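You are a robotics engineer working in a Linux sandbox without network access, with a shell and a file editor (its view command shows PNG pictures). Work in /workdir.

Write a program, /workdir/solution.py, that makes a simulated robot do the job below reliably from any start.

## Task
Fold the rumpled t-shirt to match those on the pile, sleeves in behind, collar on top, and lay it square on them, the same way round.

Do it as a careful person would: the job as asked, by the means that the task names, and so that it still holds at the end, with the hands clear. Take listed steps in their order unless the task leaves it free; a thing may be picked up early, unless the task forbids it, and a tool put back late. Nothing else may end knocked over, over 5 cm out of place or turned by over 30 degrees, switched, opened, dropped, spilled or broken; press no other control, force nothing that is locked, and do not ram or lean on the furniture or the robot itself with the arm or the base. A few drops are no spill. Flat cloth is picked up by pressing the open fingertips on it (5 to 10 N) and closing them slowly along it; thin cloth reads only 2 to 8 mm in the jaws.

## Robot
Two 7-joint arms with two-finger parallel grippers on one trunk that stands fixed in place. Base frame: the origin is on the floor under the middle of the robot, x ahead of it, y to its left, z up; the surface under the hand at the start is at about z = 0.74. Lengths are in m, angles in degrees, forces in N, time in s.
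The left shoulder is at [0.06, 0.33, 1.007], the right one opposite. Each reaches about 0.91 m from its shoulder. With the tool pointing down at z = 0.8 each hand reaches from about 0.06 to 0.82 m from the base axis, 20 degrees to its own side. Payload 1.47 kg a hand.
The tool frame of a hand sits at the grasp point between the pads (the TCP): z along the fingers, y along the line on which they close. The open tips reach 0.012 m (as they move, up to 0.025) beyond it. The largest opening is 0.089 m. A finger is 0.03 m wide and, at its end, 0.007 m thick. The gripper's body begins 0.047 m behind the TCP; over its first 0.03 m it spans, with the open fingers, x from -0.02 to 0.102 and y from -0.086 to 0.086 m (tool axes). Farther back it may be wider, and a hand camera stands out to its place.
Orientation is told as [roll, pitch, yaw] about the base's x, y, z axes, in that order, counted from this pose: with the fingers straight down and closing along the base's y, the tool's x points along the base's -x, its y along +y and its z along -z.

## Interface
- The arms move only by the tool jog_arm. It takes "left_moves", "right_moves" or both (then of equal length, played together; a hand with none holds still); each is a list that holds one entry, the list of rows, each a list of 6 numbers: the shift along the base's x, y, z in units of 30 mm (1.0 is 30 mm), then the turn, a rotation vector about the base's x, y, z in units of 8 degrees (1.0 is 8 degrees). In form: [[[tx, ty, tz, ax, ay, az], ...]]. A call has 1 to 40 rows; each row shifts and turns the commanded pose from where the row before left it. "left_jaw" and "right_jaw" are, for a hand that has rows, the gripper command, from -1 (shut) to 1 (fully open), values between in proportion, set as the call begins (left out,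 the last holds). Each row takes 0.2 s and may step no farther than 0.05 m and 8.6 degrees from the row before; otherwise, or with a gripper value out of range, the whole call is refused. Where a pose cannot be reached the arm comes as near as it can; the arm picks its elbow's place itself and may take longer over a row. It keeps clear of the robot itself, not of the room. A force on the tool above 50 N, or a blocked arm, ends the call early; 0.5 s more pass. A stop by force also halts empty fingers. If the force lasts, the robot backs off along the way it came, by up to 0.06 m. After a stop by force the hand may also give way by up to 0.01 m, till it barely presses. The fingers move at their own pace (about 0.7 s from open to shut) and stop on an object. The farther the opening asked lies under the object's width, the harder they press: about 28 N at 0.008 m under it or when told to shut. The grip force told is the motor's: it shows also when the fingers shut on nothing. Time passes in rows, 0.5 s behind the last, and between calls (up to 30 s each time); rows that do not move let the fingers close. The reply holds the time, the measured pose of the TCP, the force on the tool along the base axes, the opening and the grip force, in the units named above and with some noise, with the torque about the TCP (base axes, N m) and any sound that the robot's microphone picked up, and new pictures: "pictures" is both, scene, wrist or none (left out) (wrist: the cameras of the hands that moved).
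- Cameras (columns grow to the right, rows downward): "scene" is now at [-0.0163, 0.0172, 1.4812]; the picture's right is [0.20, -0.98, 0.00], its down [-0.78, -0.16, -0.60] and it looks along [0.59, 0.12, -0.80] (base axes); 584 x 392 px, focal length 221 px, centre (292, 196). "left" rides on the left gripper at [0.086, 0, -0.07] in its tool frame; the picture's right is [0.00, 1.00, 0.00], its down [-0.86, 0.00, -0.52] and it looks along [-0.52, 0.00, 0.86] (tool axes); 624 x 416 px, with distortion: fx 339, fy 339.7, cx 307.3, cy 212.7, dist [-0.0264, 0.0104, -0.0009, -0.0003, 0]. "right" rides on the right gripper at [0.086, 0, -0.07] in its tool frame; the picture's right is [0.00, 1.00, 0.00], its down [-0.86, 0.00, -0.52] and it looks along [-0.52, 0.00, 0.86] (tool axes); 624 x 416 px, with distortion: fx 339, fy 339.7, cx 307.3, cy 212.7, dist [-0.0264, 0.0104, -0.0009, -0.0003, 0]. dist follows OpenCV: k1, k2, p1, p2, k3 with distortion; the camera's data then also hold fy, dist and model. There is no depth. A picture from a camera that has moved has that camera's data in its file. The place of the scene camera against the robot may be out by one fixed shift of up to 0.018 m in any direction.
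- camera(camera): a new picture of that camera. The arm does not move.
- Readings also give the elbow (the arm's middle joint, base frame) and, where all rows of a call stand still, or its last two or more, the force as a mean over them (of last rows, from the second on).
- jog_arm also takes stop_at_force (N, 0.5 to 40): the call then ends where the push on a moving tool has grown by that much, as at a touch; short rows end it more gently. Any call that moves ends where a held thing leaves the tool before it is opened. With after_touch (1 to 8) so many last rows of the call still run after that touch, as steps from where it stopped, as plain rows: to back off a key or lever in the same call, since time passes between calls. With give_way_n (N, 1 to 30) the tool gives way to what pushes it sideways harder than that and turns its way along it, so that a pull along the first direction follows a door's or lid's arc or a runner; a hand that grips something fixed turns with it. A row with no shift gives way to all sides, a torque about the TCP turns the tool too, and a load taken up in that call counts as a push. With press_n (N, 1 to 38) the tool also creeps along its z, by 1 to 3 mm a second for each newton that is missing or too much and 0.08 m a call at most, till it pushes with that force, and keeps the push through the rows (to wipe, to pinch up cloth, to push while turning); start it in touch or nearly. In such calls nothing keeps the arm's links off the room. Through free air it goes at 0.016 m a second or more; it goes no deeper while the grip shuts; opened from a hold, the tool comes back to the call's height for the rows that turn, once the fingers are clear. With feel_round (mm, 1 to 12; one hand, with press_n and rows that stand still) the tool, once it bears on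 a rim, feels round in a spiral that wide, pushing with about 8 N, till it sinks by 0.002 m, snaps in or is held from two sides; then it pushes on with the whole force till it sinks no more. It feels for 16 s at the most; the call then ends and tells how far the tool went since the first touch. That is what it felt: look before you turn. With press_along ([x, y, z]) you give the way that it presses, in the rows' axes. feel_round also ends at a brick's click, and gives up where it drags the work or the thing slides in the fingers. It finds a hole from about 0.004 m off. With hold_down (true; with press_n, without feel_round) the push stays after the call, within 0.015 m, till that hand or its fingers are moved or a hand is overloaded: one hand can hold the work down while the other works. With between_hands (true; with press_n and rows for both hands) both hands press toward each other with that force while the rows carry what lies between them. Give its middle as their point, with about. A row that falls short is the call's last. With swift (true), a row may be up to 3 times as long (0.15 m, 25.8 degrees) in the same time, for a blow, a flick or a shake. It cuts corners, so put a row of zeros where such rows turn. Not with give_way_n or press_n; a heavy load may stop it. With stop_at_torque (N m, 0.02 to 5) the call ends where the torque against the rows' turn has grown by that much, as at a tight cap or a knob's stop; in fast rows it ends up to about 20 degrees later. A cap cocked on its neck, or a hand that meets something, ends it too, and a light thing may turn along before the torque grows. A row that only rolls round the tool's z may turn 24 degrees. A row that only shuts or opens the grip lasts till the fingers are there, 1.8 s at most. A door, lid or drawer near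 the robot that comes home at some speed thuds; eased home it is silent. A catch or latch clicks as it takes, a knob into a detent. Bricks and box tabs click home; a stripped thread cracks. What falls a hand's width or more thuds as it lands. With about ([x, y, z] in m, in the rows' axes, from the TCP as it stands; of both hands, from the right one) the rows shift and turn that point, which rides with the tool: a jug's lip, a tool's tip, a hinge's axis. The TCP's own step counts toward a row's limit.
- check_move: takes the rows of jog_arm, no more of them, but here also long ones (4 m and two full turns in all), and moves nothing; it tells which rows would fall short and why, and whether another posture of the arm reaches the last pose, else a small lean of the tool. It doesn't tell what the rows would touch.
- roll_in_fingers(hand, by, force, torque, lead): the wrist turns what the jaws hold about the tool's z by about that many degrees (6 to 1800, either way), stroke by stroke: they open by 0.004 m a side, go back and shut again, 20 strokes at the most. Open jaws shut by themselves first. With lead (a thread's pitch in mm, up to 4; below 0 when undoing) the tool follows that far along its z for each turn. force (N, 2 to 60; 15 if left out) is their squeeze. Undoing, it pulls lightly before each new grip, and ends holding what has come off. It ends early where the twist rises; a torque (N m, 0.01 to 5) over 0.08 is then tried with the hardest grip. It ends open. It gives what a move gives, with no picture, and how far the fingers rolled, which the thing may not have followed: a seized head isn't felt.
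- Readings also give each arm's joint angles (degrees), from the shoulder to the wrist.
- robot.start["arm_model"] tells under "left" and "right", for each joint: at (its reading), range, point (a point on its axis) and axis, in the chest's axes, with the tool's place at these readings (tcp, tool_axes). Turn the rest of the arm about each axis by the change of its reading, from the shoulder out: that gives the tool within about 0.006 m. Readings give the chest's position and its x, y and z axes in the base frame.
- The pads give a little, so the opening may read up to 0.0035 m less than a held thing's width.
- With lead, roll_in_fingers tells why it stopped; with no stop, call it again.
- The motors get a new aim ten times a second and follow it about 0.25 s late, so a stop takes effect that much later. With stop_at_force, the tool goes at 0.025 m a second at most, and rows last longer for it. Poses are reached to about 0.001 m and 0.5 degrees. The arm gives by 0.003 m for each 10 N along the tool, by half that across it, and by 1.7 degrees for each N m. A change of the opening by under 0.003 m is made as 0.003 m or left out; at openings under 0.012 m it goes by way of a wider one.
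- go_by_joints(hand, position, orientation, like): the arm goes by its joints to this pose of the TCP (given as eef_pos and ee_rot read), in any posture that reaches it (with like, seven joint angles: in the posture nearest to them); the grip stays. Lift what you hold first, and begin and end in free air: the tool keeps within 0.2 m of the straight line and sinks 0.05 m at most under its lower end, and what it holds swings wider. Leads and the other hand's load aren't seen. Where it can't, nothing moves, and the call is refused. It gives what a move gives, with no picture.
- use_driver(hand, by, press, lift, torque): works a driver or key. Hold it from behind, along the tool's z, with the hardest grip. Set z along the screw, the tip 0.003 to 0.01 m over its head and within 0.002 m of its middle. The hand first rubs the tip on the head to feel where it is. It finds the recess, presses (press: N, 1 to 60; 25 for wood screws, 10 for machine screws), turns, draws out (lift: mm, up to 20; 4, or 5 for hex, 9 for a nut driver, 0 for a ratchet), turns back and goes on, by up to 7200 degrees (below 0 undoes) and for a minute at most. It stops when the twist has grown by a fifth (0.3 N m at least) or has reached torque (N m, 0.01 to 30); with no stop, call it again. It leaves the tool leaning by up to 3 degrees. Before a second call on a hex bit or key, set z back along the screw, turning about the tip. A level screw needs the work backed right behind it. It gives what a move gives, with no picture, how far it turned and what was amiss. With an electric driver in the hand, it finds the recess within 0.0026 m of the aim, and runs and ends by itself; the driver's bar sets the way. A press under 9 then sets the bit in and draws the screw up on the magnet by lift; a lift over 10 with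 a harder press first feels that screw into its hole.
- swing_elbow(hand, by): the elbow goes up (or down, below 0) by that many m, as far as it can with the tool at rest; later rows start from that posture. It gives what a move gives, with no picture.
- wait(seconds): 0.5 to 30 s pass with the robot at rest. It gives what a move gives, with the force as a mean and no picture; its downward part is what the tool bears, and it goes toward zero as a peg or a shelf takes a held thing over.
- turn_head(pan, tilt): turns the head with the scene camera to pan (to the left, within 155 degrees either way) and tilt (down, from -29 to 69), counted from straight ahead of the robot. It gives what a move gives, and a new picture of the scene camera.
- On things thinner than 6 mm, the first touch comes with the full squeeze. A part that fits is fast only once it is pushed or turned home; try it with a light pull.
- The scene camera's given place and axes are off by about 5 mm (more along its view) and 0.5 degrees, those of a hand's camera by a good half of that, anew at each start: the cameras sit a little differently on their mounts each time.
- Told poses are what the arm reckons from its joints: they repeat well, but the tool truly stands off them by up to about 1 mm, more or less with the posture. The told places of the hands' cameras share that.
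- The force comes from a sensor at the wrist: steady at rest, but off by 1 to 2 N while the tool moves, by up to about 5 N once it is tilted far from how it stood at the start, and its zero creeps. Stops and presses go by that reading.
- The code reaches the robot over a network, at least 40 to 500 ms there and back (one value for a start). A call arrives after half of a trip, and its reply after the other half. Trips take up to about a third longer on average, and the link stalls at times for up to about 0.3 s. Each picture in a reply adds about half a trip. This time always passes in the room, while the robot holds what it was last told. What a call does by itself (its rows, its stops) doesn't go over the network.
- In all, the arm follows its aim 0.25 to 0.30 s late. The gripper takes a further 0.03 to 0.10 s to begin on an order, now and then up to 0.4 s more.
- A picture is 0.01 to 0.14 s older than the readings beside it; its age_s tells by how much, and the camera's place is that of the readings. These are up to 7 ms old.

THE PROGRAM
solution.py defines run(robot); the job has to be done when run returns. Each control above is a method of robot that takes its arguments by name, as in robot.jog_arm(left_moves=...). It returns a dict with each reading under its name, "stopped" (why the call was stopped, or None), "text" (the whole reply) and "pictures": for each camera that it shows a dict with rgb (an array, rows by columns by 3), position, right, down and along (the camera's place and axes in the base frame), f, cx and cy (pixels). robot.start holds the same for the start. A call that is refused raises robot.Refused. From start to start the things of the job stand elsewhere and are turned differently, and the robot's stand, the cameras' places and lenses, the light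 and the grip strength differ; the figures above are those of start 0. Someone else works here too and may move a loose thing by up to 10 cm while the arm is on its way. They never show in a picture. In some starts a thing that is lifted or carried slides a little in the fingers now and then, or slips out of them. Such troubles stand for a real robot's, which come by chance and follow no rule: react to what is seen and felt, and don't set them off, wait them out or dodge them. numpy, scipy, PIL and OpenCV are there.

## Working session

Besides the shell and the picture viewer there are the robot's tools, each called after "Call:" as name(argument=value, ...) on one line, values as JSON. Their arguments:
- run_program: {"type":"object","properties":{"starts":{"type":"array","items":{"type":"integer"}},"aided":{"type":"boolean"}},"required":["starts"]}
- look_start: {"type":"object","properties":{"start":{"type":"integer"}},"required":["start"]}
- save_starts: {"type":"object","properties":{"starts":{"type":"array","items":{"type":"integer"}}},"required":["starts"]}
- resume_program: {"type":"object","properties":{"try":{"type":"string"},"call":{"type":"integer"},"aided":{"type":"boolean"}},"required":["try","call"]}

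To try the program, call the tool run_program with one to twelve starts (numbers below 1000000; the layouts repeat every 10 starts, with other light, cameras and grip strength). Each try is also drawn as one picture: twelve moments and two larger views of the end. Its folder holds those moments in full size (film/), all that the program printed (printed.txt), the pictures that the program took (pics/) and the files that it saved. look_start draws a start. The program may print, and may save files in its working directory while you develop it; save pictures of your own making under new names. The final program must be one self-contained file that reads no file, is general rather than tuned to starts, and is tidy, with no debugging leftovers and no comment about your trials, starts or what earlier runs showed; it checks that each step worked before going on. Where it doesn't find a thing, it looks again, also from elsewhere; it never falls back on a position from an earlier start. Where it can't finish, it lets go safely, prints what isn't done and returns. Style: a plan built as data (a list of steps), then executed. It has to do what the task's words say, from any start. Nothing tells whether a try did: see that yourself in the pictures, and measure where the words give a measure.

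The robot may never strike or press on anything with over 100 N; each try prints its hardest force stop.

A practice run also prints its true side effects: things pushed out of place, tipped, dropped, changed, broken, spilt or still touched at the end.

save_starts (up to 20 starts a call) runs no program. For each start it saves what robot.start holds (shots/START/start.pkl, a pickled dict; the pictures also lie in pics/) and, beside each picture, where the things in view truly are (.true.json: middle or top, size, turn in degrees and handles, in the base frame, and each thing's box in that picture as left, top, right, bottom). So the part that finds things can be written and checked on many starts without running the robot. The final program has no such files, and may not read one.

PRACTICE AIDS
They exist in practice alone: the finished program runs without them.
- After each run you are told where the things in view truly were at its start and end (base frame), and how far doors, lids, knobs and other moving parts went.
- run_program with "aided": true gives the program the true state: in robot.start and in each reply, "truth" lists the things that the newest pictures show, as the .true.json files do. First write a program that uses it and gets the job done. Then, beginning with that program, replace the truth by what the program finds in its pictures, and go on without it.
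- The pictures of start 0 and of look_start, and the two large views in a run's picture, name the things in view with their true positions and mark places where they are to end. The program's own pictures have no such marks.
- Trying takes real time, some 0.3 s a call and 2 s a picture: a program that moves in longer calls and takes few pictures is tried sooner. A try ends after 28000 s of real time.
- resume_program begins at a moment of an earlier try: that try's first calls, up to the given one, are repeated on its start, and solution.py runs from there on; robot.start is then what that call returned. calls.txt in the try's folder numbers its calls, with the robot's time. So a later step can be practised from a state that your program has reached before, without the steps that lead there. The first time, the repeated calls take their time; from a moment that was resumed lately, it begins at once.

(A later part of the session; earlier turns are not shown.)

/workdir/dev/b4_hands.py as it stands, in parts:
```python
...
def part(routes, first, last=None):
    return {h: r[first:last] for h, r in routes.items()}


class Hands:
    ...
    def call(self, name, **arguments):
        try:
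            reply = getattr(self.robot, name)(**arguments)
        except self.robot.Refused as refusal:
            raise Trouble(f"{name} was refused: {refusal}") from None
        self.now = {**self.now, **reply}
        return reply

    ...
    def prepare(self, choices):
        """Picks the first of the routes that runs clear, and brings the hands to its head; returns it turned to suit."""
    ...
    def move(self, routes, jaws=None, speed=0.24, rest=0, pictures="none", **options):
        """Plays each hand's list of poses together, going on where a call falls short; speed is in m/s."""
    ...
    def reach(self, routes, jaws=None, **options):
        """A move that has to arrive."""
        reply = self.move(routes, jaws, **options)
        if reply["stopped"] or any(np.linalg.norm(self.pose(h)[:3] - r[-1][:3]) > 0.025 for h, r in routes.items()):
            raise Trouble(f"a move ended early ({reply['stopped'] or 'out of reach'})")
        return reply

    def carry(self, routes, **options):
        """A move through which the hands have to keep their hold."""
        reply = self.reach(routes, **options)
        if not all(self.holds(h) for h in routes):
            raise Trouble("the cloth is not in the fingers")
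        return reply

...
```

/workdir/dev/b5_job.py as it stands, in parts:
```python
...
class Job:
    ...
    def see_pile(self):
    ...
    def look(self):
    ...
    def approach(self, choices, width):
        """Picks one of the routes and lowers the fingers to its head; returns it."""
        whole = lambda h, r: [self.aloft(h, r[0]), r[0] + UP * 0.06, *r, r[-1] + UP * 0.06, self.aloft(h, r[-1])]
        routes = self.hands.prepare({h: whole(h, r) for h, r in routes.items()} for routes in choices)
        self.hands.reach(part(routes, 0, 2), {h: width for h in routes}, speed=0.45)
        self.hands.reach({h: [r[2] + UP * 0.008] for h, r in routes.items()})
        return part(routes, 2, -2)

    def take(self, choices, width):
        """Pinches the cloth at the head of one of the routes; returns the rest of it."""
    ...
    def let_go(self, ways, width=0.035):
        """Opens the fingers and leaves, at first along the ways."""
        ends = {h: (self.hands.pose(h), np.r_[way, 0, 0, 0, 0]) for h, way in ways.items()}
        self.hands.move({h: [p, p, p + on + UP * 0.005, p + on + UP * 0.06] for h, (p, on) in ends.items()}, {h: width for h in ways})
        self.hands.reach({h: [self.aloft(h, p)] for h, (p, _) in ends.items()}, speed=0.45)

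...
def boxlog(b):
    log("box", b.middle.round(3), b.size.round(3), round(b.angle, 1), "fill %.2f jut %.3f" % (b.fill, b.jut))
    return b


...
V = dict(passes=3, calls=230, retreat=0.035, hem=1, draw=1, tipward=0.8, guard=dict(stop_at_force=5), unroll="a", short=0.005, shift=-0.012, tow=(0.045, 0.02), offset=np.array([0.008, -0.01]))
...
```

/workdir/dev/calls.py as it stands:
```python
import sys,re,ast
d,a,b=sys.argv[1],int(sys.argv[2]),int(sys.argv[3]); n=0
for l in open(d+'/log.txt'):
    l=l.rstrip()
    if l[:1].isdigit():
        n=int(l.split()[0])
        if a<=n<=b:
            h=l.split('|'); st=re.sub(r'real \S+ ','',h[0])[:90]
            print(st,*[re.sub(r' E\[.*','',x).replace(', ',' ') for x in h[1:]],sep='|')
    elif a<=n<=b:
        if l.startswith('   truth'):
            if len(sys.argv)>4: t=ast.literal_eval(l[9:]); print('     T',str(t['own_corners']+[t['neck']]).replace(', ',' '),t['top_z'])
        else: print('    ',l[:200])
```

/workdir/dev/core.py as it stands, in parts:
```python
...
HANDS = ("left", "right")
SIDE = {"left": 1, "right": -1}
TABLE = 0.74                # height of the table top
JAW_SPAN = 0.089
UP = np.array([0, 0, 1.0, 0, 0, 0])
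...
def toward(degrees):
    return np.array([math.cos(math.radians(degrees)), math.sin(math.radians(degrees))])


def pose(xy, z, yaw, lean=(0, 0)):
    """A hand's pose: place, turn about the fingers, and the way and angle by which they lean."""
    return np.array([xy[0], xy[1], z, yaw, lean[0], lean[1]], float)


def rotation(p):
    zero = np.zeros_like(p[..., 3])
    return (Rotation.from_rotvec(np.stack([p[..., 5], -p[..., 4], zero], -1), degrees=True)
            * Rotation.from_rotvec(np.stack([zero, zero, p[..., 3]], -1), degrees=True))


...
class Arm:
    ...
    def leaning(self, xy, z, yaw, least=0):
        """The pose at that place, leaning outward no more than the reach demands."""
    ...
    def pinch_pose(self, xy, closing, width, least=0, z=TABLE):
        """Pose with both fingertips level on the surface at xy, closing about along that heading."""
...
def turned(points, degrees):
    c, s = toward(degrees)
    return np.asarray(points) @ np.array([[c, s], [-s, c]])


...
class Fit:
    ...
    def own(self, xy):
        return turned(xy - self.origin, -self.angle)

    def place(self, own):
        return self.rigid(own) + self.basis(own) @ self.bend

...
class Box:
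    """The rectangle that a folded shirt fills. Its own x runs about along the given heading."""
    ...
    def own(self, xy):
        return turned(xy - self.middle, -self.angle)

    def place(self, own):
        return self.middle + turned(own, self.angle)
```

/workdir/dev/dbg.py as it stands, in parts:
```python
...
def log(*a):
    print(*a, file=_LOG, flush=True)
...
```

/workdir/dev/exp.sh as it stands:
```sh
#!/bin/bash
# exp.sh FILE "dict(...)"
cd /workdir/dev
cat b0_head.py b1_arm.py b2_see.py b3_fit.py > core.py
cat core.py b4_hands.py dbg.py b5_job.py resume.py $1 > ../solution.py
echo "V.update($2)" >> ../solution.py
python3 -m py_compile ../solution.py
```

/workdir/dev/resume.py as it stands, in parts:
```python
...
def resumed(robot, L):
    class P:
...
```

View /tmp/m.png

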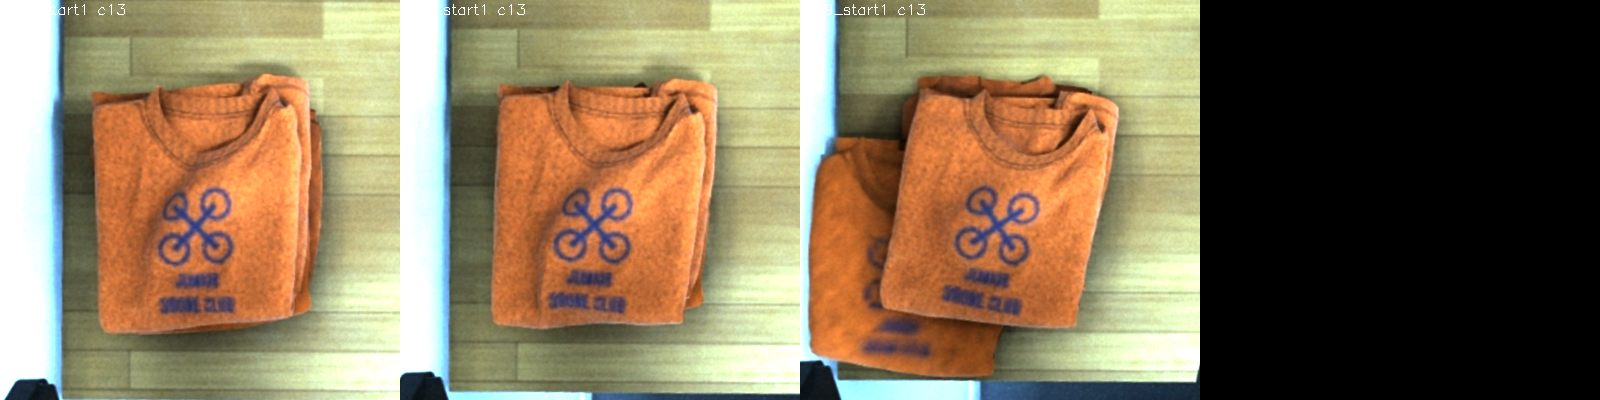

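```bash
cd /workdir/dev; cat > x_stack.py <<'EOF'

PILE_TOP = TABLE + 0.041

def tip_at(arm, xy, z, yaw, least=0):
    p = arm.leaning(xy, z + 0.02, yaw, least)
    p[:3] = np.r_[xy, z] - rotation(p).apply([0, 0, -0.02])
    return p

def slide_pile(self, middle, goal):
    side = np.sign(goal[1] - middle[1])
    lean, z = (12, 0.027) if side < 0 else (30, 0.03)
    face = np.array([0.004, -side * V["face"][int(side > 0)]]) - (goal - middle) * [0.05 / abs(goal[1] - middle[1]), 0]
    at = lambda xy: pose(xy + face, TABLE + z, 90, (0, lean))
    first, last = at(middle - [0, side * 0.008]), at(goal)
    log("slide", first, last)
    self.hands.wall += 0.03
    routes = self.approach([{"left": [first, last]}], 0.07)
    self.hands.wall -= 0.03
    self.hands.reach(routes, speed=V["push"])
    self.let_go({"left": (0, -side * 0.012)}, 0.07)

def stack(self):
    box, pile = self.box, self.pile
    def route(h, ray):
        arm, out = self.arm[h], toward(box.angle + 139 * SIDE[h])
        corner = box.edge[np.argmax((box.edge - box.middle) @ out - 3 * np.abs((box.edge - box.middle) @ turned(out, 90)))]
        start = corner - out * V["tow"][1]
        grip = arm.pinch_pose(start, box.angle + ray * SIDE[h], V["tow"][0]) + UP * 0.006
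        y, yaw = box.own(start)[1] + SIDE[h] * V["taut"], grip[3] + pile.angle - box.angle
        lay = [tip_at(arm, pile.place([x, y]), PILE_TOP + z, yaw) for x, z in V["lay"]]
        return [grip, tip_at(arm, start, TABLE + 0.06, grip[3]), tip_at(arm, box.place([box.own(start)[0] + V["fwd"], y]), PILE_TOP + 0.24, grip[3]), *lay]
    routes = self.take(({h: route(h, ray) for h in HANDS} for ray in V["rays"]), V["tow"][0])
    log("stack", {h: np.round(r, 3).tolist() for h, r in routes.items()})
    self.hands.carry(part(routes, 0, 3), speed=0.2)
    self.hands.call("camera", camera="scene")
    self.hands.carry(part(routes, 3), speed=V["speed"])
    self.let_go({h: (-0.0, 0) for h in HANDS})

def pile_view(self, at):
    p = pose((max(at[0] - 0.1, 0.36), at[1] - 0.06), 1.12, 180, (30, 6))
    p = self.hands.prepare([{"left": [p, p + UP * 0.01]}])["left"][0]
    self.hands.reach({"left": [p]}, {"left": JAW_SPAN}, rest=2, pictures="wrist")

def experiment(robot):
    J = resumed(robot, V["L"])
    J.look()
    J.box = box = boxlog(Box(J.mask, 0))
    home = J.pile.middle.copy()
    station = np.array([home[0] - 0.05, box.edge[:, 1].max() + 0.025 + 0.107])
    if V["slide"]:
        slide_pile(J, home, station)
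        J.pile.middle = station
    stack(J)
    if V["slide"]:
        J.hands.move({"right": [J.arm["right"].leaning((0.45, -0.1), 1.1, J.hands.pose("right")[3])]})
        pile_view(J, station)
        slide_pile(J, station, home)
    pile_view(J, home)
V.update(L=1, slide=1, push=0.12, face=(0.127, 0.127), rays=(139, 160, 180), taut=0.003, fwd=0.0, speed=0.16, lay=[(0.11, 0.24), (0.07, 0.19), (0.0, 0.13), (-0.06, 0.07), (-0.098, 0.02)])
EOF
./exp.sh x_stack.py "L=1"
```

```text
(no output)
```

Call:
resume_program(try="024_start1", call=117, aided=true)

```text
start 1: the program ran to its end; ended at 368 s after 27 calls; force stops 1, the hardest at 50 N; side effects: club pile was pushed out of place; club pile is still touched; club tee is still touched; picture: runs/030_start1/film.png
truly, at the start (base frame, m): rumpled orange t-shirt middle [0.662, 0.251, 0.766], its own corners (two of the hem, then the upper outer ends) [[0.611, 0.22, 0.746], [0.63, 0.27, 0.742], [0.677, 0.22, 0.741], [0.637, 0.395, 0.747]], the middle of its top edge [0.695, 0.295, 0.742], 20% lying open
truly, at the end (base frame, m): rumpled orange t-shirt middle [0.531, 0.441, 0.791], its own corners (two of the hem, then the upper outer ends) [[0.606, 0.578, 0.791], [0.681, 0.379, 0.771], [0.522, 0.466, 0.786], [0.59, 0.5, 0.791]], the middle of its top edge [0.647, 0.427, 0.788], 31% lying open; folded orange t-shirt middle [0.565, 0.439, 0.75], turned -74.0 degrees; folded orange t-shirt middle [0.545, 0.465, 0.771], turned -69.0 degrees; red plug middle [0.648, -0.25, 0.746], turned -90.0 degrees
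```

```bash
cd /workdir/dev; grep -h "^slide\|^stack\|^box\|^risk\|Trouble\|Error\|piletruth" ../runs/030_start1/log.txt | cut -c1-500; python3 calls.py ../runs/030_start1 1 60 | cut -c1-220
```

```text
box [0.771 0.067] [0.23  0.206] 0.0 fill 0.99 jut 0.006
slide [ 0.61616993  0.745       0.767      90.          0.         12.        ] [ 0.56616993  0.431       0.767      90.          0.         12.        ]
risk 1.13 {'left': (0, [-28.0, 32.0, -0.0, 65.0, -0.0, 82.0, -118.0])}
risk 0.7 {'left': (180, [3.0, 26.0, 0.0, 76.0, -0.0, 79.0, 53.0]), 'right': (540, [27.0, 38.0, 0.0, 58.0, -0.0, 78.0, -104.0])}
stack {'left': [[0.677, 0.149, 0.82, 229.0, 0.0, 0.0], [0.676, 0.152, 1.041, 229.0, 2.882, -0.833], [0.664, 0.389, 1.041, 229.0, 0.0, 0.0], [0.624, 0.389, 0.991, 229.0, 0.0, 0.0], [0.554, 0.389, 0.931, 229.0, 0.0, 0.0], [0.494, 0.389, 0.871, 229.0, 0.0, 0.0], [0.456, 0.389, 0.821, 229.0, 0.0, 0.0]], 'right': [[0.684, -0.009, 0.82, 311.0, 2.669, 1.371], [0.68, -0.014, 1.04, 311.0, 13.369, 6.803], [0.654, 0.216, 1.036, 311.0, 30.924, 28.421], [0.617, 0.218, 0.988, 311.0, 21.381, 21.044], [0.551, 0
   piletruth {'centre': [0.559, 0.311, 0.771], 'size': [0.215, 0.244, 0.021], 'yaw': -93.0, 'tilt': 0, 'foot_top_z': [0.761, 0.781]}
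   piletruth {'centre': [0.569, 0.312, 0.75], 'size': [0.215, 0.244, 0.021], 'yaw': -95.0, 'tilt': 0, 'foot_top_z': [0.738, 0.762]}
risk 0.0 {'left': (0, [-3.0, -37.0, 17.0, 134.0, -2.0, 54.0, 14.0])}
   piletruth {'centre': [0.559, 0.311, 0.771], 'size': [0.215, 0.244, 0.021], 'yaw': -93.0, 'tilt': 0, 'foot_top_z': [0.761, 0.781]}
   piletruth {'centre': [0.569, 0.312, 0.75], 'size': [0.215, 0.244, 0.021], 'yaw': -95.0, 'tilt': 0, 'foot_top_z': [0.738, 0.762]}
slide [ 0.54983007  0.169       0.77       90.          0.         30.        ] [ 0.59983007  0.483       0.77       90.          0.         30.        ]
risk 0.0 {'left': (0, [-9.0, 3.0, 13.0, 107.0, -1.0, 71.0, -85.0])}
    raise Trouble(f"a move ended early ({reply['stopped'] or 'out of reach'})")
<run_path>.Trouble: a move ended early (stopped in row 10 (left hand): the force on the tool passed its limit at 50 N (the readings are from after the stop); the commanded pose is now the measured one)
1 go_by_joints t 304.5 stop None |l [0.4301 0.3032 1.3001] [0.0 41.8 -179.8] F[-0.1 0.6 0.5] o0.0888 g0.0|r [0.4221 -0.0269 1.2996] [0.0 42.1 179.9] F[-0.1 0.3 0.0] o0.0888 g0.0
2 go_by_joints t 305.6 stop None |l [0.43 0.3032 1.3] [0.0 41.9 -179.8] F[-0.1 0.7 0.4] o0.0888 g0.2|r [0.4301 -0.0358 1.2995] [0.0 42.0 179.9] F[0.0 0.3 0.0] o0.0888 g0.1
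3 jog_arm t 306.7 stop None |l [0.43 0.3033 1.3] [0.0 41.9 -179.8] F[-0.2 0.7 0.4] o0.0888 g0.1|r [0.43 -0.0359 1.2995] [0.0 42.0 179.9] F[-0.2 0.0 -0.1] o0.0888 g0.0
     area 0.0468 print 0.0039
     box [0.771 0.067] [0.23  0.206] 0.0 fill 0.99 jut 0.006
     slide [ 0.61616993  0.745       0.767      90.          0.         12.        ] [ 0.56616993  0.431       0.767      90.          0.         12.        ]
     risk 1.13 {'left': (0, [-28.0, 32.0, -0.0, 65.0, -0.0, 82.0, -118.0])}
4 go_by_joints t 310.6 stop None |l [0.6161 0.62 1.0099] [-0.1 0.2 89.8] F[0.6 -0.6 -0.2] o0.0888 g0.2|r [0.4298 -0.0361 1.2996] [0.0 42.1 179.9] F[-0.3 0.3 0.0] o0.0888 g0.0
5 jog_arm t 313.1 stop None |l [0.6174 0.745 0.8287] [0.0 -12.2 90.0] F[0.7 -0.8 -0.3] o0.07 g0.0|r [0.4298 -0.0362 1.2999] [0.0 42.0 179.9] F[0.0 0.3 0.0] o0.0888 g0.1
6 jog_arm t 315.1 stop None |l [0.6147 0.745 0.774] [0.0 -12.2 90.0] F[0.6 -0.7 0.1] o0.07 g0.1|r [0.4298 -0.0363 1.2999] [0.0 42.0 179.9] F[-0.2 0.3 -0.2] o0.0888 g0.0
7 jog_arm t 319.8 stop None |l [0.5668 0.4322 0.7667] [-0.1 -11.7 90.2] F[0.6 -0.7 -0.2] o0.07 g0.1|r [0.4298 -0.0362 1.2999] [0.0 42.1 179.9] F[-0.3 0.3 0.2] o0.0888 g0.0
8 jog_arm t 322.4 stop None |l [0.5664 0.444 0.8259] [-0.1 -11.7 90.2] F[0.6 -0.8 -0.1] o0.07 g0.0|r [0.4298 -0.0362 1.2999] [0.0 42.0 179.9] F[-0.1 0.2 0.0] o0.0888 g0.1
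9 jog_arm t 324.2 stop None |l [0.566 0.432 1.011] [0.3 -0.3 90.0] F[0.2 -0.9 -0.2] o0.07 g0.2|r [0.4298 -0.0362 1.2998] [0.0 42.0 179.9] F[0.0 0.4 0.0] o0.0888 g0.1
     risk 0.7 {'left': (180, [3.0, 26.0, 0.0, 76.0, -0.0, 79.0, 53.0]), 'right': (540, [27.0, 38.0, 0.0, 58.0, -0.0, 78.0, -104.0])}
10 go_by_joints t 328.3 stop None |l [0.6595 0.2933 1.0099] [0.0 -0.1 -130.8] F[0.2 -0.6 -0.5] o0.07 g0.1|r [0.4296 -0.0362 1.2999] [0.0 42.1 179.9] F[-0.4 0.4 0.1] o0.0888 g0.0
11 go_by_joints t 332.4 stop None |l [0.6601 0.2939 1.0097] [0.0 -0.1 -130.9] F[0.3 -0.6 -0.4] o0.07 g0.0|r [0.66 -0.0266 1.01] [5.9 -1.5 -48.8] F[-0.4 0.4 0.3] o0.0888 g0.0
12 jog_arm t 334.9 stop None |l [0.6771 0.1487 0.8304] [-0.1 0.2 -131.2] F[0.3 -0.5 -0.4] o0.0448 g0.0|r [0.6888 -0.0114 0.8322] [-0.1 -10.0 -49.4] F[-0.2 0.2 0.0] o0.0444 g0.0
13 jog_arm t 337.1 stop None |l [0.6769 0.1485 0.777] [0.1 0.0 -130.6] F[0.2 -0.3 0.3] o0.0448 g0.1|r [0.6877 -0.0124 0.7779] [0.1 -10.1 -48.9] F[0.1 0.3 0.5] o0.0444 g0.3
14 jog_arm t 338.5 stop None |l [0.6782 0.1477 0.7716] [0.5 0.0 -130.7] F[0.2 -0.5 4.2] o0.0456 g0.5|r [0.6884 -0.0121 0.7727] [0.5 -10.1 -49.0] F[-0.4 0.0 4.2] o0.0448 g0.4
15 jog_arm t 340.8 stop None |l [0.6789 0.1463 0.7729] [0.7 0.1 -131.0] F[2.1 -2.7 5.7] o0.0071 g17.8|r [0.6889 -0.0096 0.7739] [0.9 -10.0 -48.9] F[0.3 2.3 6.0] o0.0084 g12.6
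     stack {'left': [[0.677, 0.149, 0.82, 229.0, 0.0, 0.0], [0.676, 0.152, 1.041, 229.0, 2.882, -0.833], [0.664, 0.389, 1.041, 229.0, 0.0, 0.0], [0.624, 0.389, 0.991, 229.0, 0.0, 0.0], [0.554, 0.389, 0.931
16 jog_arm t 344.6 stop None |l [0.6616 0.3902 1.036] [-0.6 -0.4 -131.0] F[-0.2 -3.5 -0.4] o0.0069 g17.3|r [0.6512 0.2152 1.0305] [41.2 1.0 -48.4] F[0.3 3.6 -0.7] o0.008 g11.1
17 camera t 344.6 stop None |l [0.6616 0.3902 1.036] [-0.6 -0.4 -131.0] F[-0.2 -3.5 -0.4] o0.0069 g17.3|r [0.6512 0.2152 1.0305] [41.2 1.0 -48.4] F[0.3 3.6 -0.7] o0.008 g11.1
        text ['taken']
        piletruth {'centre': [0.559, 0.311, 0.771], 'size': [0.215, 0.244, 0.021], 'yaw': -93.0, 'tilt': 0, 'foot_top_z': [0.761, 0.781]}
        piletruth {'centre': [0.569, 0.312, 0.75], 'size': [0.215, 0.244, 0.021], 'yaw': -95.0, 'tilt': 0, 'foot_top_z': [0.738, 0.762]}
18 jog_arm t 347.8 stop None |l [0.4566 0.3893 0.8215] [0.1 0.1 -131.1] F[0.7 -3.1 0.6] o0.0069 g17.5|r [0.4573 0.2239 0.8225] [0.4 -0.1 -49.5] F[0.7 3.1 0.5] o0.008 g9.9
19 jog_arm t 350.0 stop None |l [0.4568 0.3906 0.8816] [0.2 0.2 -131.1] F[0.2 -0.5 -0.2] o0.0349 g0.2|r [0.4566 0.223 0.8793] [-0.3 -0.1 -48.9] F[-0.6 0.5 -0.3] o0.0349 g0.1
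20 jog_arm t 352.5 stop None |l [0.456 0.3886 1.0087] [-0.3 -0.1 -131.1] F[0.3 -0.6 -0.4] o0.0349 g0.0|r [0.4577 -0.0262 1.0108] [0.3 -0.2 -49.7] F[-0.1 0.4 0.1] o0.0349 g0.1
21 jog_arm t 354.0 stop None |l [0.456 0.3883 1.0088] [-0.3 -0.1 -131.1] F[0.2 -0.7 -0.3] o0.0349 g0.2|r [0.4497 -0.1003 1.1005] [0.2 0.3 -49.7] F[-0.3 0.4 0.1] o0.0349 g0.1
     risk 0.0 {'left': (0, [-3.0, -37.0, 17.0, 134.0, -2.0, 54.0, 14.0])}
22 go_by_joints t 355.6 stop None |l [0.4538 0.2444 1.1203] [-6.8 29.8 178.0] F[0.2 0.2 0.4] o0.0349 g0.0|r [0.4496 -0.0999 1.1001] [0.1 0.3 -49.7] F[-0.1 0.2 0.1] o0.0349 g0.0
23 jog_arm t 357.1 stop None |l [0.454 0.2434 1.1199] [-6.5 29.9 178.2] F[0.1 0.3 0.2] o0.0888 g0.0|r [0.4498 -0.0998 1.1001] [0.1 0.2 -49.7] F[-0.3 0.2 0.1] o0.0349 g0.0
        piletruth {'centre': [0.559, 0.311, 0.771], 'size': [0.215, 0.244, 0.021], 'yaw': -93.0, 'tilt': 0, 'foot_top_z': [0.761, 0.781]}
        piletruth {'centre': [0.569, 0.312, 0.75], 'size': [0.215, 0.244, 0.021], 'yaw': -95.0, 'tilt': 0, 'foot_top_z': [0.738, 0.762]}
     slide [ 0.54983007  0.169       0.77       90.          0.         30.        ] [ 0.59983007  0.483       0.77       90.          0.         30.        ]
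     risk 0.0 {'left': (0, [-9.0, 3.0, 13.0, 107.0, -1.0, 71.0, -85.0])}
24 go_by_joints t 360.2 stop None |l [0.55 0.2935 1.0104] [0.2 0.1 90.1] F[0.2 -0.7 -0.4] o0.0888 g0.0|r [0.4499 -0.0998 1.1001] [0.1 0.2 -49.7] F[-0.4 0.4 0.1] o0.0349 g0.0
25 jog_arm t 362.7 stop None |l [0.55 0.1704 0.8305] [-0.3 -29.9 90.0] F[1.0 -1.3 -0.1] o0.07 g0.0|r [0.4499 -0.0998 1.1001] [0.1 0.2 -49.7] F[-0.2 0.5 -0.1] o0.0349 g0.0
26 jog_arm t 364.7 stop None |l [0.5498 0.168 0.7769] [-0.1 -30.3 89.9] F[0.7 -1.3 0.8] o0.07 g0.0|r [0.4499 -0.0998 1.1001] [0.1 0.2 -49.7] F[-0.2 0.4 -0.1] o0.0349 g0.1
27 jog_arm t 367.5 stop stopped in row 10 (left hand): the force on the tool passed its li|l [0.5766 0.3268 0.7764] [0.8 -29.3 89.9] F[0.0 -3.5 0.1] o0.0708 g0.1|r [0.4498 -0.0996 1.1001] [0.1 0.2 -49.7] F[-0.3 0.7 0.0] 
     ERR Traceback (most recent call last):
       File "solution.py", line 979, in run
         experiment(robot)
         ~~~~~~~~~~^^^^^^^
       File "solution.py", line 1039, in experiment
         slide_pile(J, station, home)
         ~~~~~~~~~~^^^^^^^^^^^^^^^^^^
       File "solution.py", line 1001, in slide_pile
         self.hands.reach(routes, speed=V["push"])
         ~~~~~~~~~~~~~~~~^^^^^^^^^^^^^^^^^^^^^^^^^
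       File "solution.py", line 489, in reach
         raise Trouble(f"a move ended early ({reply['stopped'] or 'out of reach'})")
     <run_path>.Trouble: a move ended early (stopped in row 10 (left hand): the force on the tool passed its limit at 50 N (the readings are from after the stop); the commanded pose is now the measured one
     
```

```bash
cd /workdir/dev; python3 zoom.py 500 3 0.19 0.755 030_start1:0,-1; python3 - <<'EOF'
import cv2,numpy as np
a=cv2.imread('/tmp/m.png')[:,:1000]; s=cv2.imread('../runs/030_start1/c017_scene.png')[40:290,100:400]; s=cv2.resize(s,(600,500),interpolation=cv2.INTER_CUBIC)
cv2.imwrite('/tmp/m.png',np.hstack([a,s]))
EOF
grep "^   truth" ../runs/030_start1/log.txt | tail -2 | cut -c1-600; ls ../runs/030_start1/film; grep -A3 "^27 " ../runs/030_start1/log.txt | cut -c1-900
```

```text
   truth {'centre': [0.536, 0.299, 0.791], 'corners': [[0.446, 0.401, 0.792], [0.426, 0.213, 0.803], [0.662, 0.196, 0.776], [0.654, 0.43, 0.778]], 'top_z': 0.817, 'own_corners': [[0.661, 0.391, 0.79], [0.656, 0.194, 0.767], [0.536, 0.327, 0.787], [0.613, 0.328, 0.791]], 'lies_open': 0.3, 'neck': [0.636, 0.245, 0.789]}
   truth {'centre': [0.531, 0.441, 0.791], 'corners': [[0.408, 0.504, 0.788], [0.463, 0.314, 0.802], [0.676, 0.358, 0.765], [0.584, 0.61, 0.78]], 'top_z': 0.818, 'own_corners': [[0.606, 0.577, 0.791], [0.681, 0.379, 0.771], [0.522, 0.466, 0.786], [0.59, 0.5, 0.791]], 'lies_open': 0.31, 'neck': [0.647, 0.426, 0.788]}
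00_301s.png
01_301s.png
02_320s.png
03_320s.png
04_337s.png
05_337s.png
06_345s.png
07_345s.png
08_365s.png
09_365s.png
10_368s.png
11_368s.png
27 jog_arm t 367.5 real 31.8 stop stopped in row 10 (left hand): the force on the tool passed its limit at 50 N (the readings are from after the stop); the commanded pose is now the measured one |l [0.5766, 0.3268, 0.7764] [0.8, -29.3, 89.9] F[0.0, -3.5, 0.1] o0.0708 g0.1 E[0.2529, 0.3122, 1.2331] J[3.1, 30.5, 8.1, 110.7, -41.9, 54.0, -49.9] |r [0.4498, -0.0996, 1.1001] [0.1, 0.2, -49.7] F[-0.3, 0.7, 0.0] o0.0349 g0.1 E[0.0841, -0.3161, 1.303] J[31.5, -4.7, -1.0, 100.4, 0.2, 84.3, -99.8]
   truth {'centre': [0.531, 0.441, 0.791], 'corners': [[0.408, 0.504, 0.788], [0.463, 0.314, 0.802], [0.676, 0.358, 0.765], [0.584, 0.61, 0.78]], 'top_z': 0.818, 'own_corners': [[0.606, 0.577, 0.791], [0.681, 0.379, 0.771], [0.522, 0.466, 0.786], [0.59, 0.5, 0.791]], 'lies_open': 0.31, 'neck': [0.647, 0.426, 0.788]}
ERR Traceback (most recent call last):
  File "solution.py", line 979, in run
```

View /tmp/m.png

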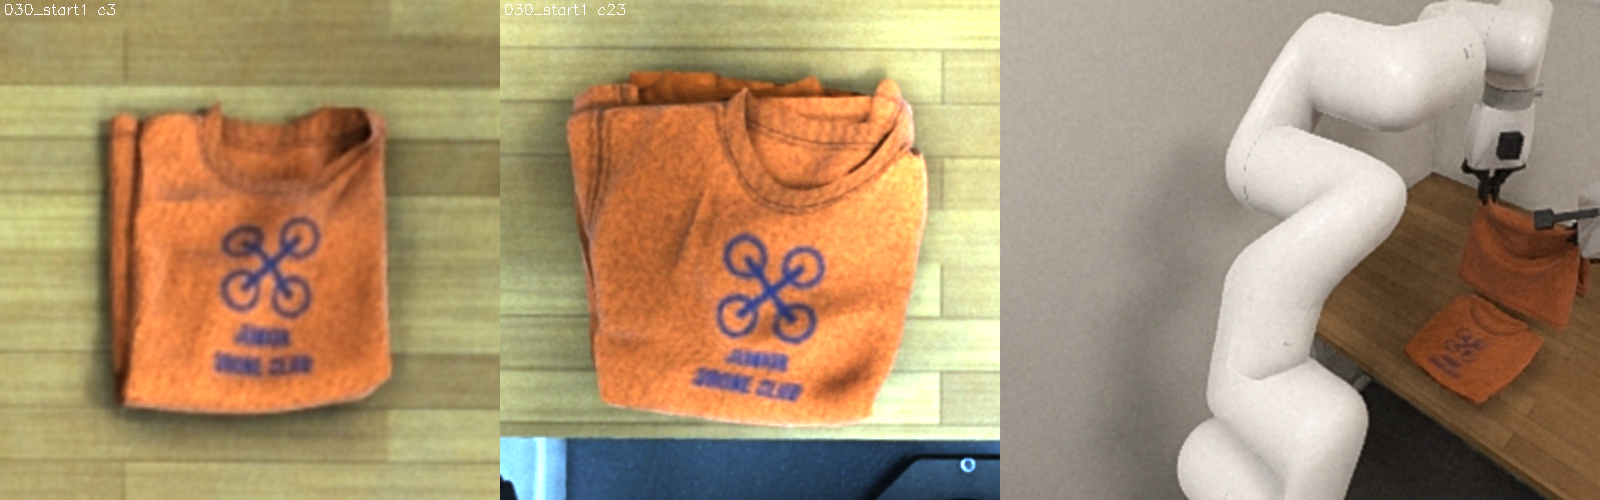

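View /workdir/runs/030_start1/film.png

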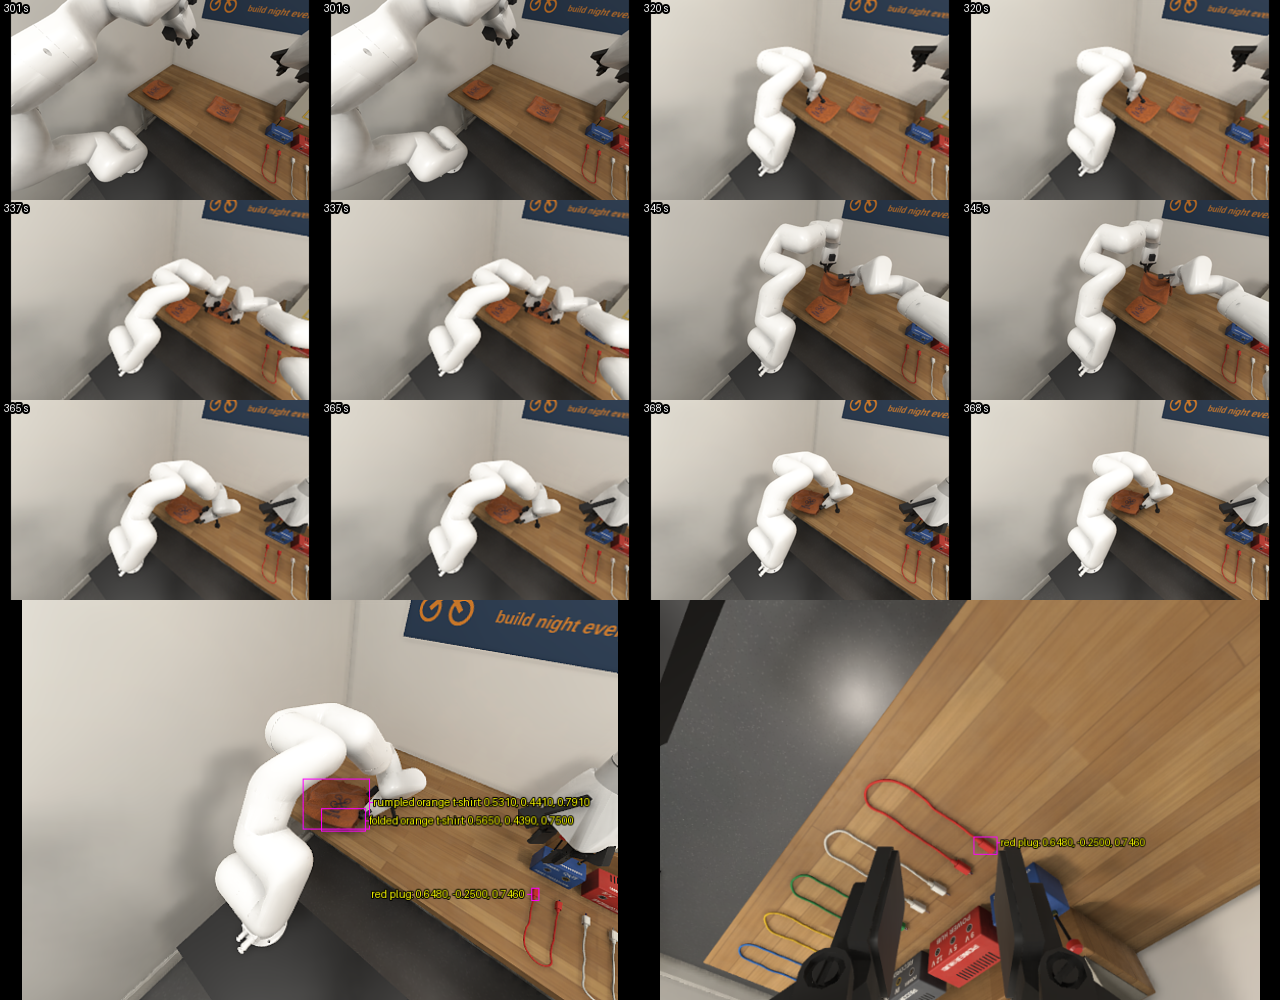

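```bash
cd /workdir/dev; python3 - <<'EOF'
s=open('x_stack.py').read()
s=s.replace("lean, z = (12, 0.027) if side < 0 else (30, 0.03)","lean, z = 10, 0.022")
s=s.replace("""[{"left": [first, last]}], 0.07)""","""[{"left": [first, last]}], 0.085)""").replace("(0, -side * 0.012)}, 0.07)","(0, -side * 0.012)}, 0.085)")
s=s.replace("    self.hands.reach(routes, speed=V[\"push\"])","    self.hands.reach({'left': [routes['left'][0] + UP * 0.0, routes['left'][1]]}, speed=V[\"push\"])")
s=s.replace("[0.05 / abs(goal[1] - middle[1]), 0]","[0.107 / abs(goal[1] - middle[1]), 0]")
s=s.replace("""return [grip, tip_at(arm, start, TABLE + 0.06, grip[3]), tip_at(arm, box.place([box.own(start)[0] + V["fwd"], y]), PILE_TOP + 0.24, grip[3]), *lay]""",
"""return [grip, tip_at(arm, start, TABLE + 0.05, grip[3]), tip_at(arm, box.place([box.own(start)[0] + V["fwd"], y]), TABLE + V["high"], grip[3]), *lay]""")
s=s.replace("""    station = np.array([home[0] - 0.05, box.edge[:, 1].max() + 0.025 + 0.107])
    if V["slide"]:
        slide_pile(J, home, station)
        J.pile.middle = station
""","""    station = np.array([home[0] - 0.05, box.edge[:, 1].max() + 0.025 + 0.107]) if V["slide"] == 1 else np.array([box.edge[:, 0].min() - 0.145, box.middle[1]])
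    if V["slide"]:
        slide_pile(J, home, station)
        J.bench.pile_at = station
        J.pile = J.see_pile()[0]
        station = J.pile.middle
""")
s=s.replace("V.update(L=1, slide=1,","V.update(L=1, high=0.15, slide=1,")
open('x_stack.py','w').write(s)
EOF
./exp.sh x_stack.py "lay=[(0.10,0.11),(0.03,0.11),(-0.04,0.075),(-0.092,0.025)],taut=0.0"
```

```text
(no output)
```

Call:
resume_program(try="024_start1", call=117, aided=true)

```text
start 1: the program ran to its end; ended at 374 s after 33 calls; force stops 0; side effects: club pile was pushed out of place; picture: runs/031_start1/film.png
truly, at the start (base frame, m): rumpled orange t-shirt middle [0.662, 0.251, 0.766], its own corners (two of the hem, then the upper outer ends) [[0.611, 0.22, 0.746], [0.63, 0.27, 0.742], [0.677, 0.22, 0.741], [0.637, 0.395, 0.747]], the middle of its top edge [0.695, 0.295, 0.742], 20% lying open
truly, at the end (base frame, m): rumpled orange t-shirt middle [0.566, 0.606, 0.794], its own corners (two of the hem, then the upper outer ends) [[0.687, 0.645, 0.789], [0.694, 0.554, 0.789], [0.535, 0.638, 0.787], [0.588, 0.577, 0.804]], the middle of its top edge [0.675, 0.565, 0.791], 28% lying open; folded orange t-shirt middle [0.592, 0.602, 0.771], turned -87.0 degrees; folded orange t-shirt middle [0.604, 0.516, 0.75], turned -95.0 degrees; red plug middle [0.648, -0.25, 0.746], turned -90.0 degrees
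```

```bash
cd /workdir/dev; ./exp.sh x_stack.py "slide=2,high=0.075,fwd=0.0,lay=[(0.09,0.06),(0.0,0.06),(-0.06,0.045),(-0.092,0.025)],taut=0.0"
```

```text
(no output)
```

Call:
resume_program(try="024_start1", call=117, aided=true)

```text
start 1: the program ran to its end; ended at 323 s after 10 calls; force stops 0; side effects: club pile was pushed out of place; picture: runs/032_start1/film.png
truly, at the start (base frame, m): rumpled orange t-shirt middle [0.662, 0.251, 0.766], its own corners (two of the hem, then the upper outer ends) [[0.611, 0.22, 0.746], [0.63, 0.27, 0.742], [0.677, 0.22, 0.741], [0.637, 0.395, 0.747]], the middle of its top edge [0.695, 0.295, 0.742], 20% lying open
truly, at the end (base frame, m): rumpled orange t-shirt middle [0.765, 0.063, 0.754], its own corners (two of the hem, then the upper outer ends) [[0.876, 0.108, 0.746], [0.888, 0.017, 0.748], [0.723, 0.091, 0.745], [0.792, 0.036, 0.763]], the middle of its top edge [0.879, 0.037, 0.748], 26% lying open; folded orange t-shirt middle [0.52, 0.072, 0.771], turned -92.0 degrees; folded orange t-shirt middle [0.53, 0.074, 0.75], turned -95.0 degrees
```

```bash
cd /workdir/dev; cat > plog.py <<'EOF'
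import sys,ast,numpy as np
for d in sys.argv[1:]:
    print(d); n=0; P=[]; T=None
    for l in open('../runs/'+d+'/log.txt'):
        if l[:1].isdigit():
            n=int(l.split()[0])
            if 'stop stopped' in l: print('  ',l[:130])
        elif l.startswith('   truth'): T=ast.literal_eval(l[9:])
        elif l.startswith('   piletruth'):
            p=ast.literal_eval(l[13:]); P.append(p)
            if len(P)==2:
                t,b=sorted(P,key=lambda p:-p['centre'][2]); P=[]; B=np.array(t['centre'][:2]); a=np.radians(t['yaw']+90); R=np.array([[np.cos(a),np.sin(a)],[-np.sin(a),np.cos(a)]])
                f=lambda a:' '.join('(%d,%d)'%tuple(np.round(R@(np.array(p[:2])-B)*1000)) for p in a)
                s=' c%d top %s %+d bot %s %+d'%(n,t['centre'][:2],t['yaw']+90,f([b['centre']]),b['yaw']+90)
                if T and np.linalg.norm(T['centre'][:2]-B)<0.1: s+=' | corners '+f(T['corners'])+' hem '+f(T['own_corners'][:2])+' neck '+f([T['neck']])+' top %d'%((T['top_z']-0.781)*1000)
                print(s)
        elif l.startswith(('pile ','box')) or 'Trouble:' in l or 'Error' in l: print('  ',l[:130].strip())
EOF
python3 plog.py 031_start1 032_start1; python3 zoom.py 400 4 0.19 0.755 031_start1:-2,-1 032_start1:-2,-1
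```

```text
031_start1
   box [0.771 0.067] [0.23  0.206] 0.0 fill 0.99 jut 0.006
 c11 top [0.559, 0.309] -2 bot (10,2) -5
   pile [0.554 0.311] [0.228 0.207] -5.5 0.007 print [0.511 0.32 ]
 c19 top [0.559, 0.309] -2 bot (10,2) -5
 c25 top [0.558, 0.309] -2 bot (10,2) -5 | corners (-132,-80) (94,-119) (115,88) (-111,106) hem (99,26) (100,-64) neck (82,-50) top 39
   30 jog_arm t 368.6 real 4.0 stop stopped in row 5 (left hand): the held thing left the tool; the commanded pose is now the measure
 c33 top [0.592, 0.602] +3 bot (7,-87) -5 | corners (-134,-70) (91,-114) (113,98) (-113,117) hem (97,38) (99,-53) neck (81,-41) top 37
032_start1
   box [0.771 0.067] [0.23  0.206] 0.0 fill 0.99 jut 0.004
   <run_path>.Trouble: go_by_joints was refused: it found no way there; nothing movedTraceback (most recent call last):
  File "/workdir/dev/zoom.py", line 8, in <module>
    n,f=pics(d)[int(i.rstrip('r'))]
        ~~~~~~~^^^^^^^^^^^^^^^^^^^^
IndexError: list index out of range
```

View /tmp/m.png

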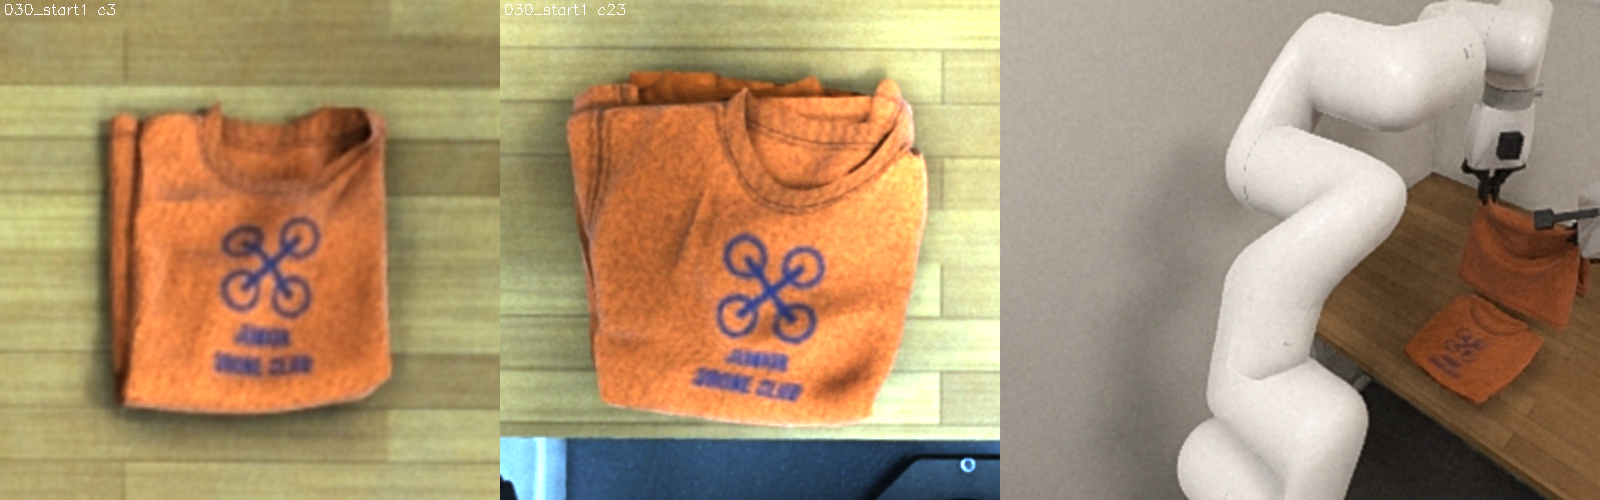

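```bash
cd /workdir/dev; python3 calls.py ../runs/031_start1 26 33 | cut -c1-130 | grep -v truth; grep "^slide" ../runs/031_start1/log.txt; python3 calls.py ../runs/032_start1 7 12 | cut -c1-200 | grep -v truth | head; python3 zoom.py 400 4 0.19 0.755 031_start1:-3,-2,-1; python3 - <<'EOF'
import cv2,numpy as np
a=cv2.imread('/tmp/m.png')[:,:1200]; s=cv2.imread('../runs/031_start1/c019_scene.png')[80:280,180:380]; s=cv2.resize(s,(400,400),interpolation=cv2.INTER_CUBIC)
cv2.imwrite('/tmp/m.png',np.hstack([a,s]))
EOF
```

```text
26 go_by_joints t 360.0 stop None |l [0.5405 0.2935 1.0102] [0.2 -0.1 90.2] F[0.2 -0.6 -0.2] o0.0883 g0.0|r [0.4501 -0.1004 1.0999
27 jog_arm t 361.8 stop None |l [0.5396 0.1753 0.8222] [-0.1 -9.9 89.7] F[0.7 -0.8 -0.2] o0.0844 g0.0|r [0.4499 -0.1005 1.1] [0.1 
28 jog_arm t 363.2 stop None |l [0.5405 0.1763 0.7695] [-0.1 -9.9 89.8] F[0.5 -1.2 -0.1] o0.0844 g0.0|r [0.4497 -0.1002 1.1] [0.1 
29 jog_arm t 366.8 stop None |l [0.5908 0.4811 0.7657] [-0.2 -9.9 90.0] F[0.3 -4.0 5.7] o0.0888 g3.0|r [0.4502 -0.1 1.1001] [0.1 -
30 jog_arm t 368.6 stop stopped in row 5 (left hand): the held thing left the tool; the co|l [0.5885 0.4703 0.8202] [0.1 -10.0 90.
31 jog_arm t 370.2 stop None |l [0.5906 0.4815 1.0103] [-0.3 0.0 90.0] F[0.2 -0.7 -0.1] o0.084 g0.2|r [0.4501 -0.0998 1.1001] [0.1
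     risk 0.0 {'left': (0, [-28.0, -18.0, -2.0, 122.0, 12.0, 48.0, -35.0])}
32 go_by_joints t 372.6 stop None |l [0.5033 0.5501 1.1204] [-6.4 29.8 178.2] F[0.1 0.2 0.2] o0.084 g0.0|r [0.4501 -0.0997 1.1] [0
33 jog_arm t 374.1 stop None |l [0.5046 0.5503 1.1195] [-6.8 30.0 178.4] F[0.3 0.0 0.1] o0.0888 g0.0|r [0.4503 -0.0998 1.1001] [0.
slide [ 0.62548366  0.745       0.762      90.          0.         10.        ] [ 0.57548366  0.431       0.762      90.          0.         10.        ]
slide [ 0.540227    0.17579709  0.762      90.          0.         10.        ] [ 0.59014756  0.483       0.762      90.          0.         10.        ]
7 jog_arm t 319.4 stop None |l [0.5309 0.1931 0.7629] [0.0 -10.2 90.1] F[0.9 1.4 2.3] o0.0853 g1.1|r [0.43 -0.0366 1.3002] [0.0 42.0 179.9] F[-0.2 0.4 -0.1] o0.0888 g0.0
8 jog_arm t 321.3 stop None |l [0.5298 0.2049 0.8225] [0.0 -10.2 90.0] F[0.5 -0.5 -0.4] o0.0848 g0.1|r [0.43 -0.0366 1.3001] [0.0 42.0 179.9] F[-0.4 0.3 0.1] o0.0888 g0.1
9 jog_arm t 322.9 stop None |l [0.5319 0.2939 1.0099] [0.1 0.2 90.1] F[0.6 -0.7 -0.7] o0.0848 g0.1|r [0.4301 -0.0365 1.3002] [0.0 42.0 179.9] F[-0.4 0.2 0.0] o0.0888 g0.0
     risk 0.0 {'left': (0, [49.0, -12.0, 6.0, 112.0, -28.0, 69.0, 62.0])}
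     ERR Traceback (most recent call last):
       File "solution.py", line 979, in run
         experiment(robot)
         ~~~~~~~~~~^^^^^^^
       File "solution.py", line 1035, in experiment
         J.pile = J.see_pile()[0]/workdir/dev/zoom.py:16: RuntimeWarning: divide by zero encountered in divide
  m=np.median(im[px//3:2*px//3,px//3:2*px//3],(0,1)); im=np.clip((im/m)**1.8*[70,115,200],0,255).astype(np.uint8).copy()
/workdir/dev/zoom.py:16: RuntimeWarning: invalid value encountered in divide
  m=np.median(im[px//3:2*px//3,px//3:2*px//3],(0,1)); im=np.clip((im/m)**1.8*[70,115,200],0,255).astype(np.uint8).copy()
/workdir/dev/zoom.py:16: RuntimeWarning: invalid value encountered in cast
  m=np.median(im[px//3:2*px//3,px//3:2*px//3],(0,1)); im=np.clip((im/m)**1.8*[70,115,200],0,255).astype(np.uint8).copy()
```

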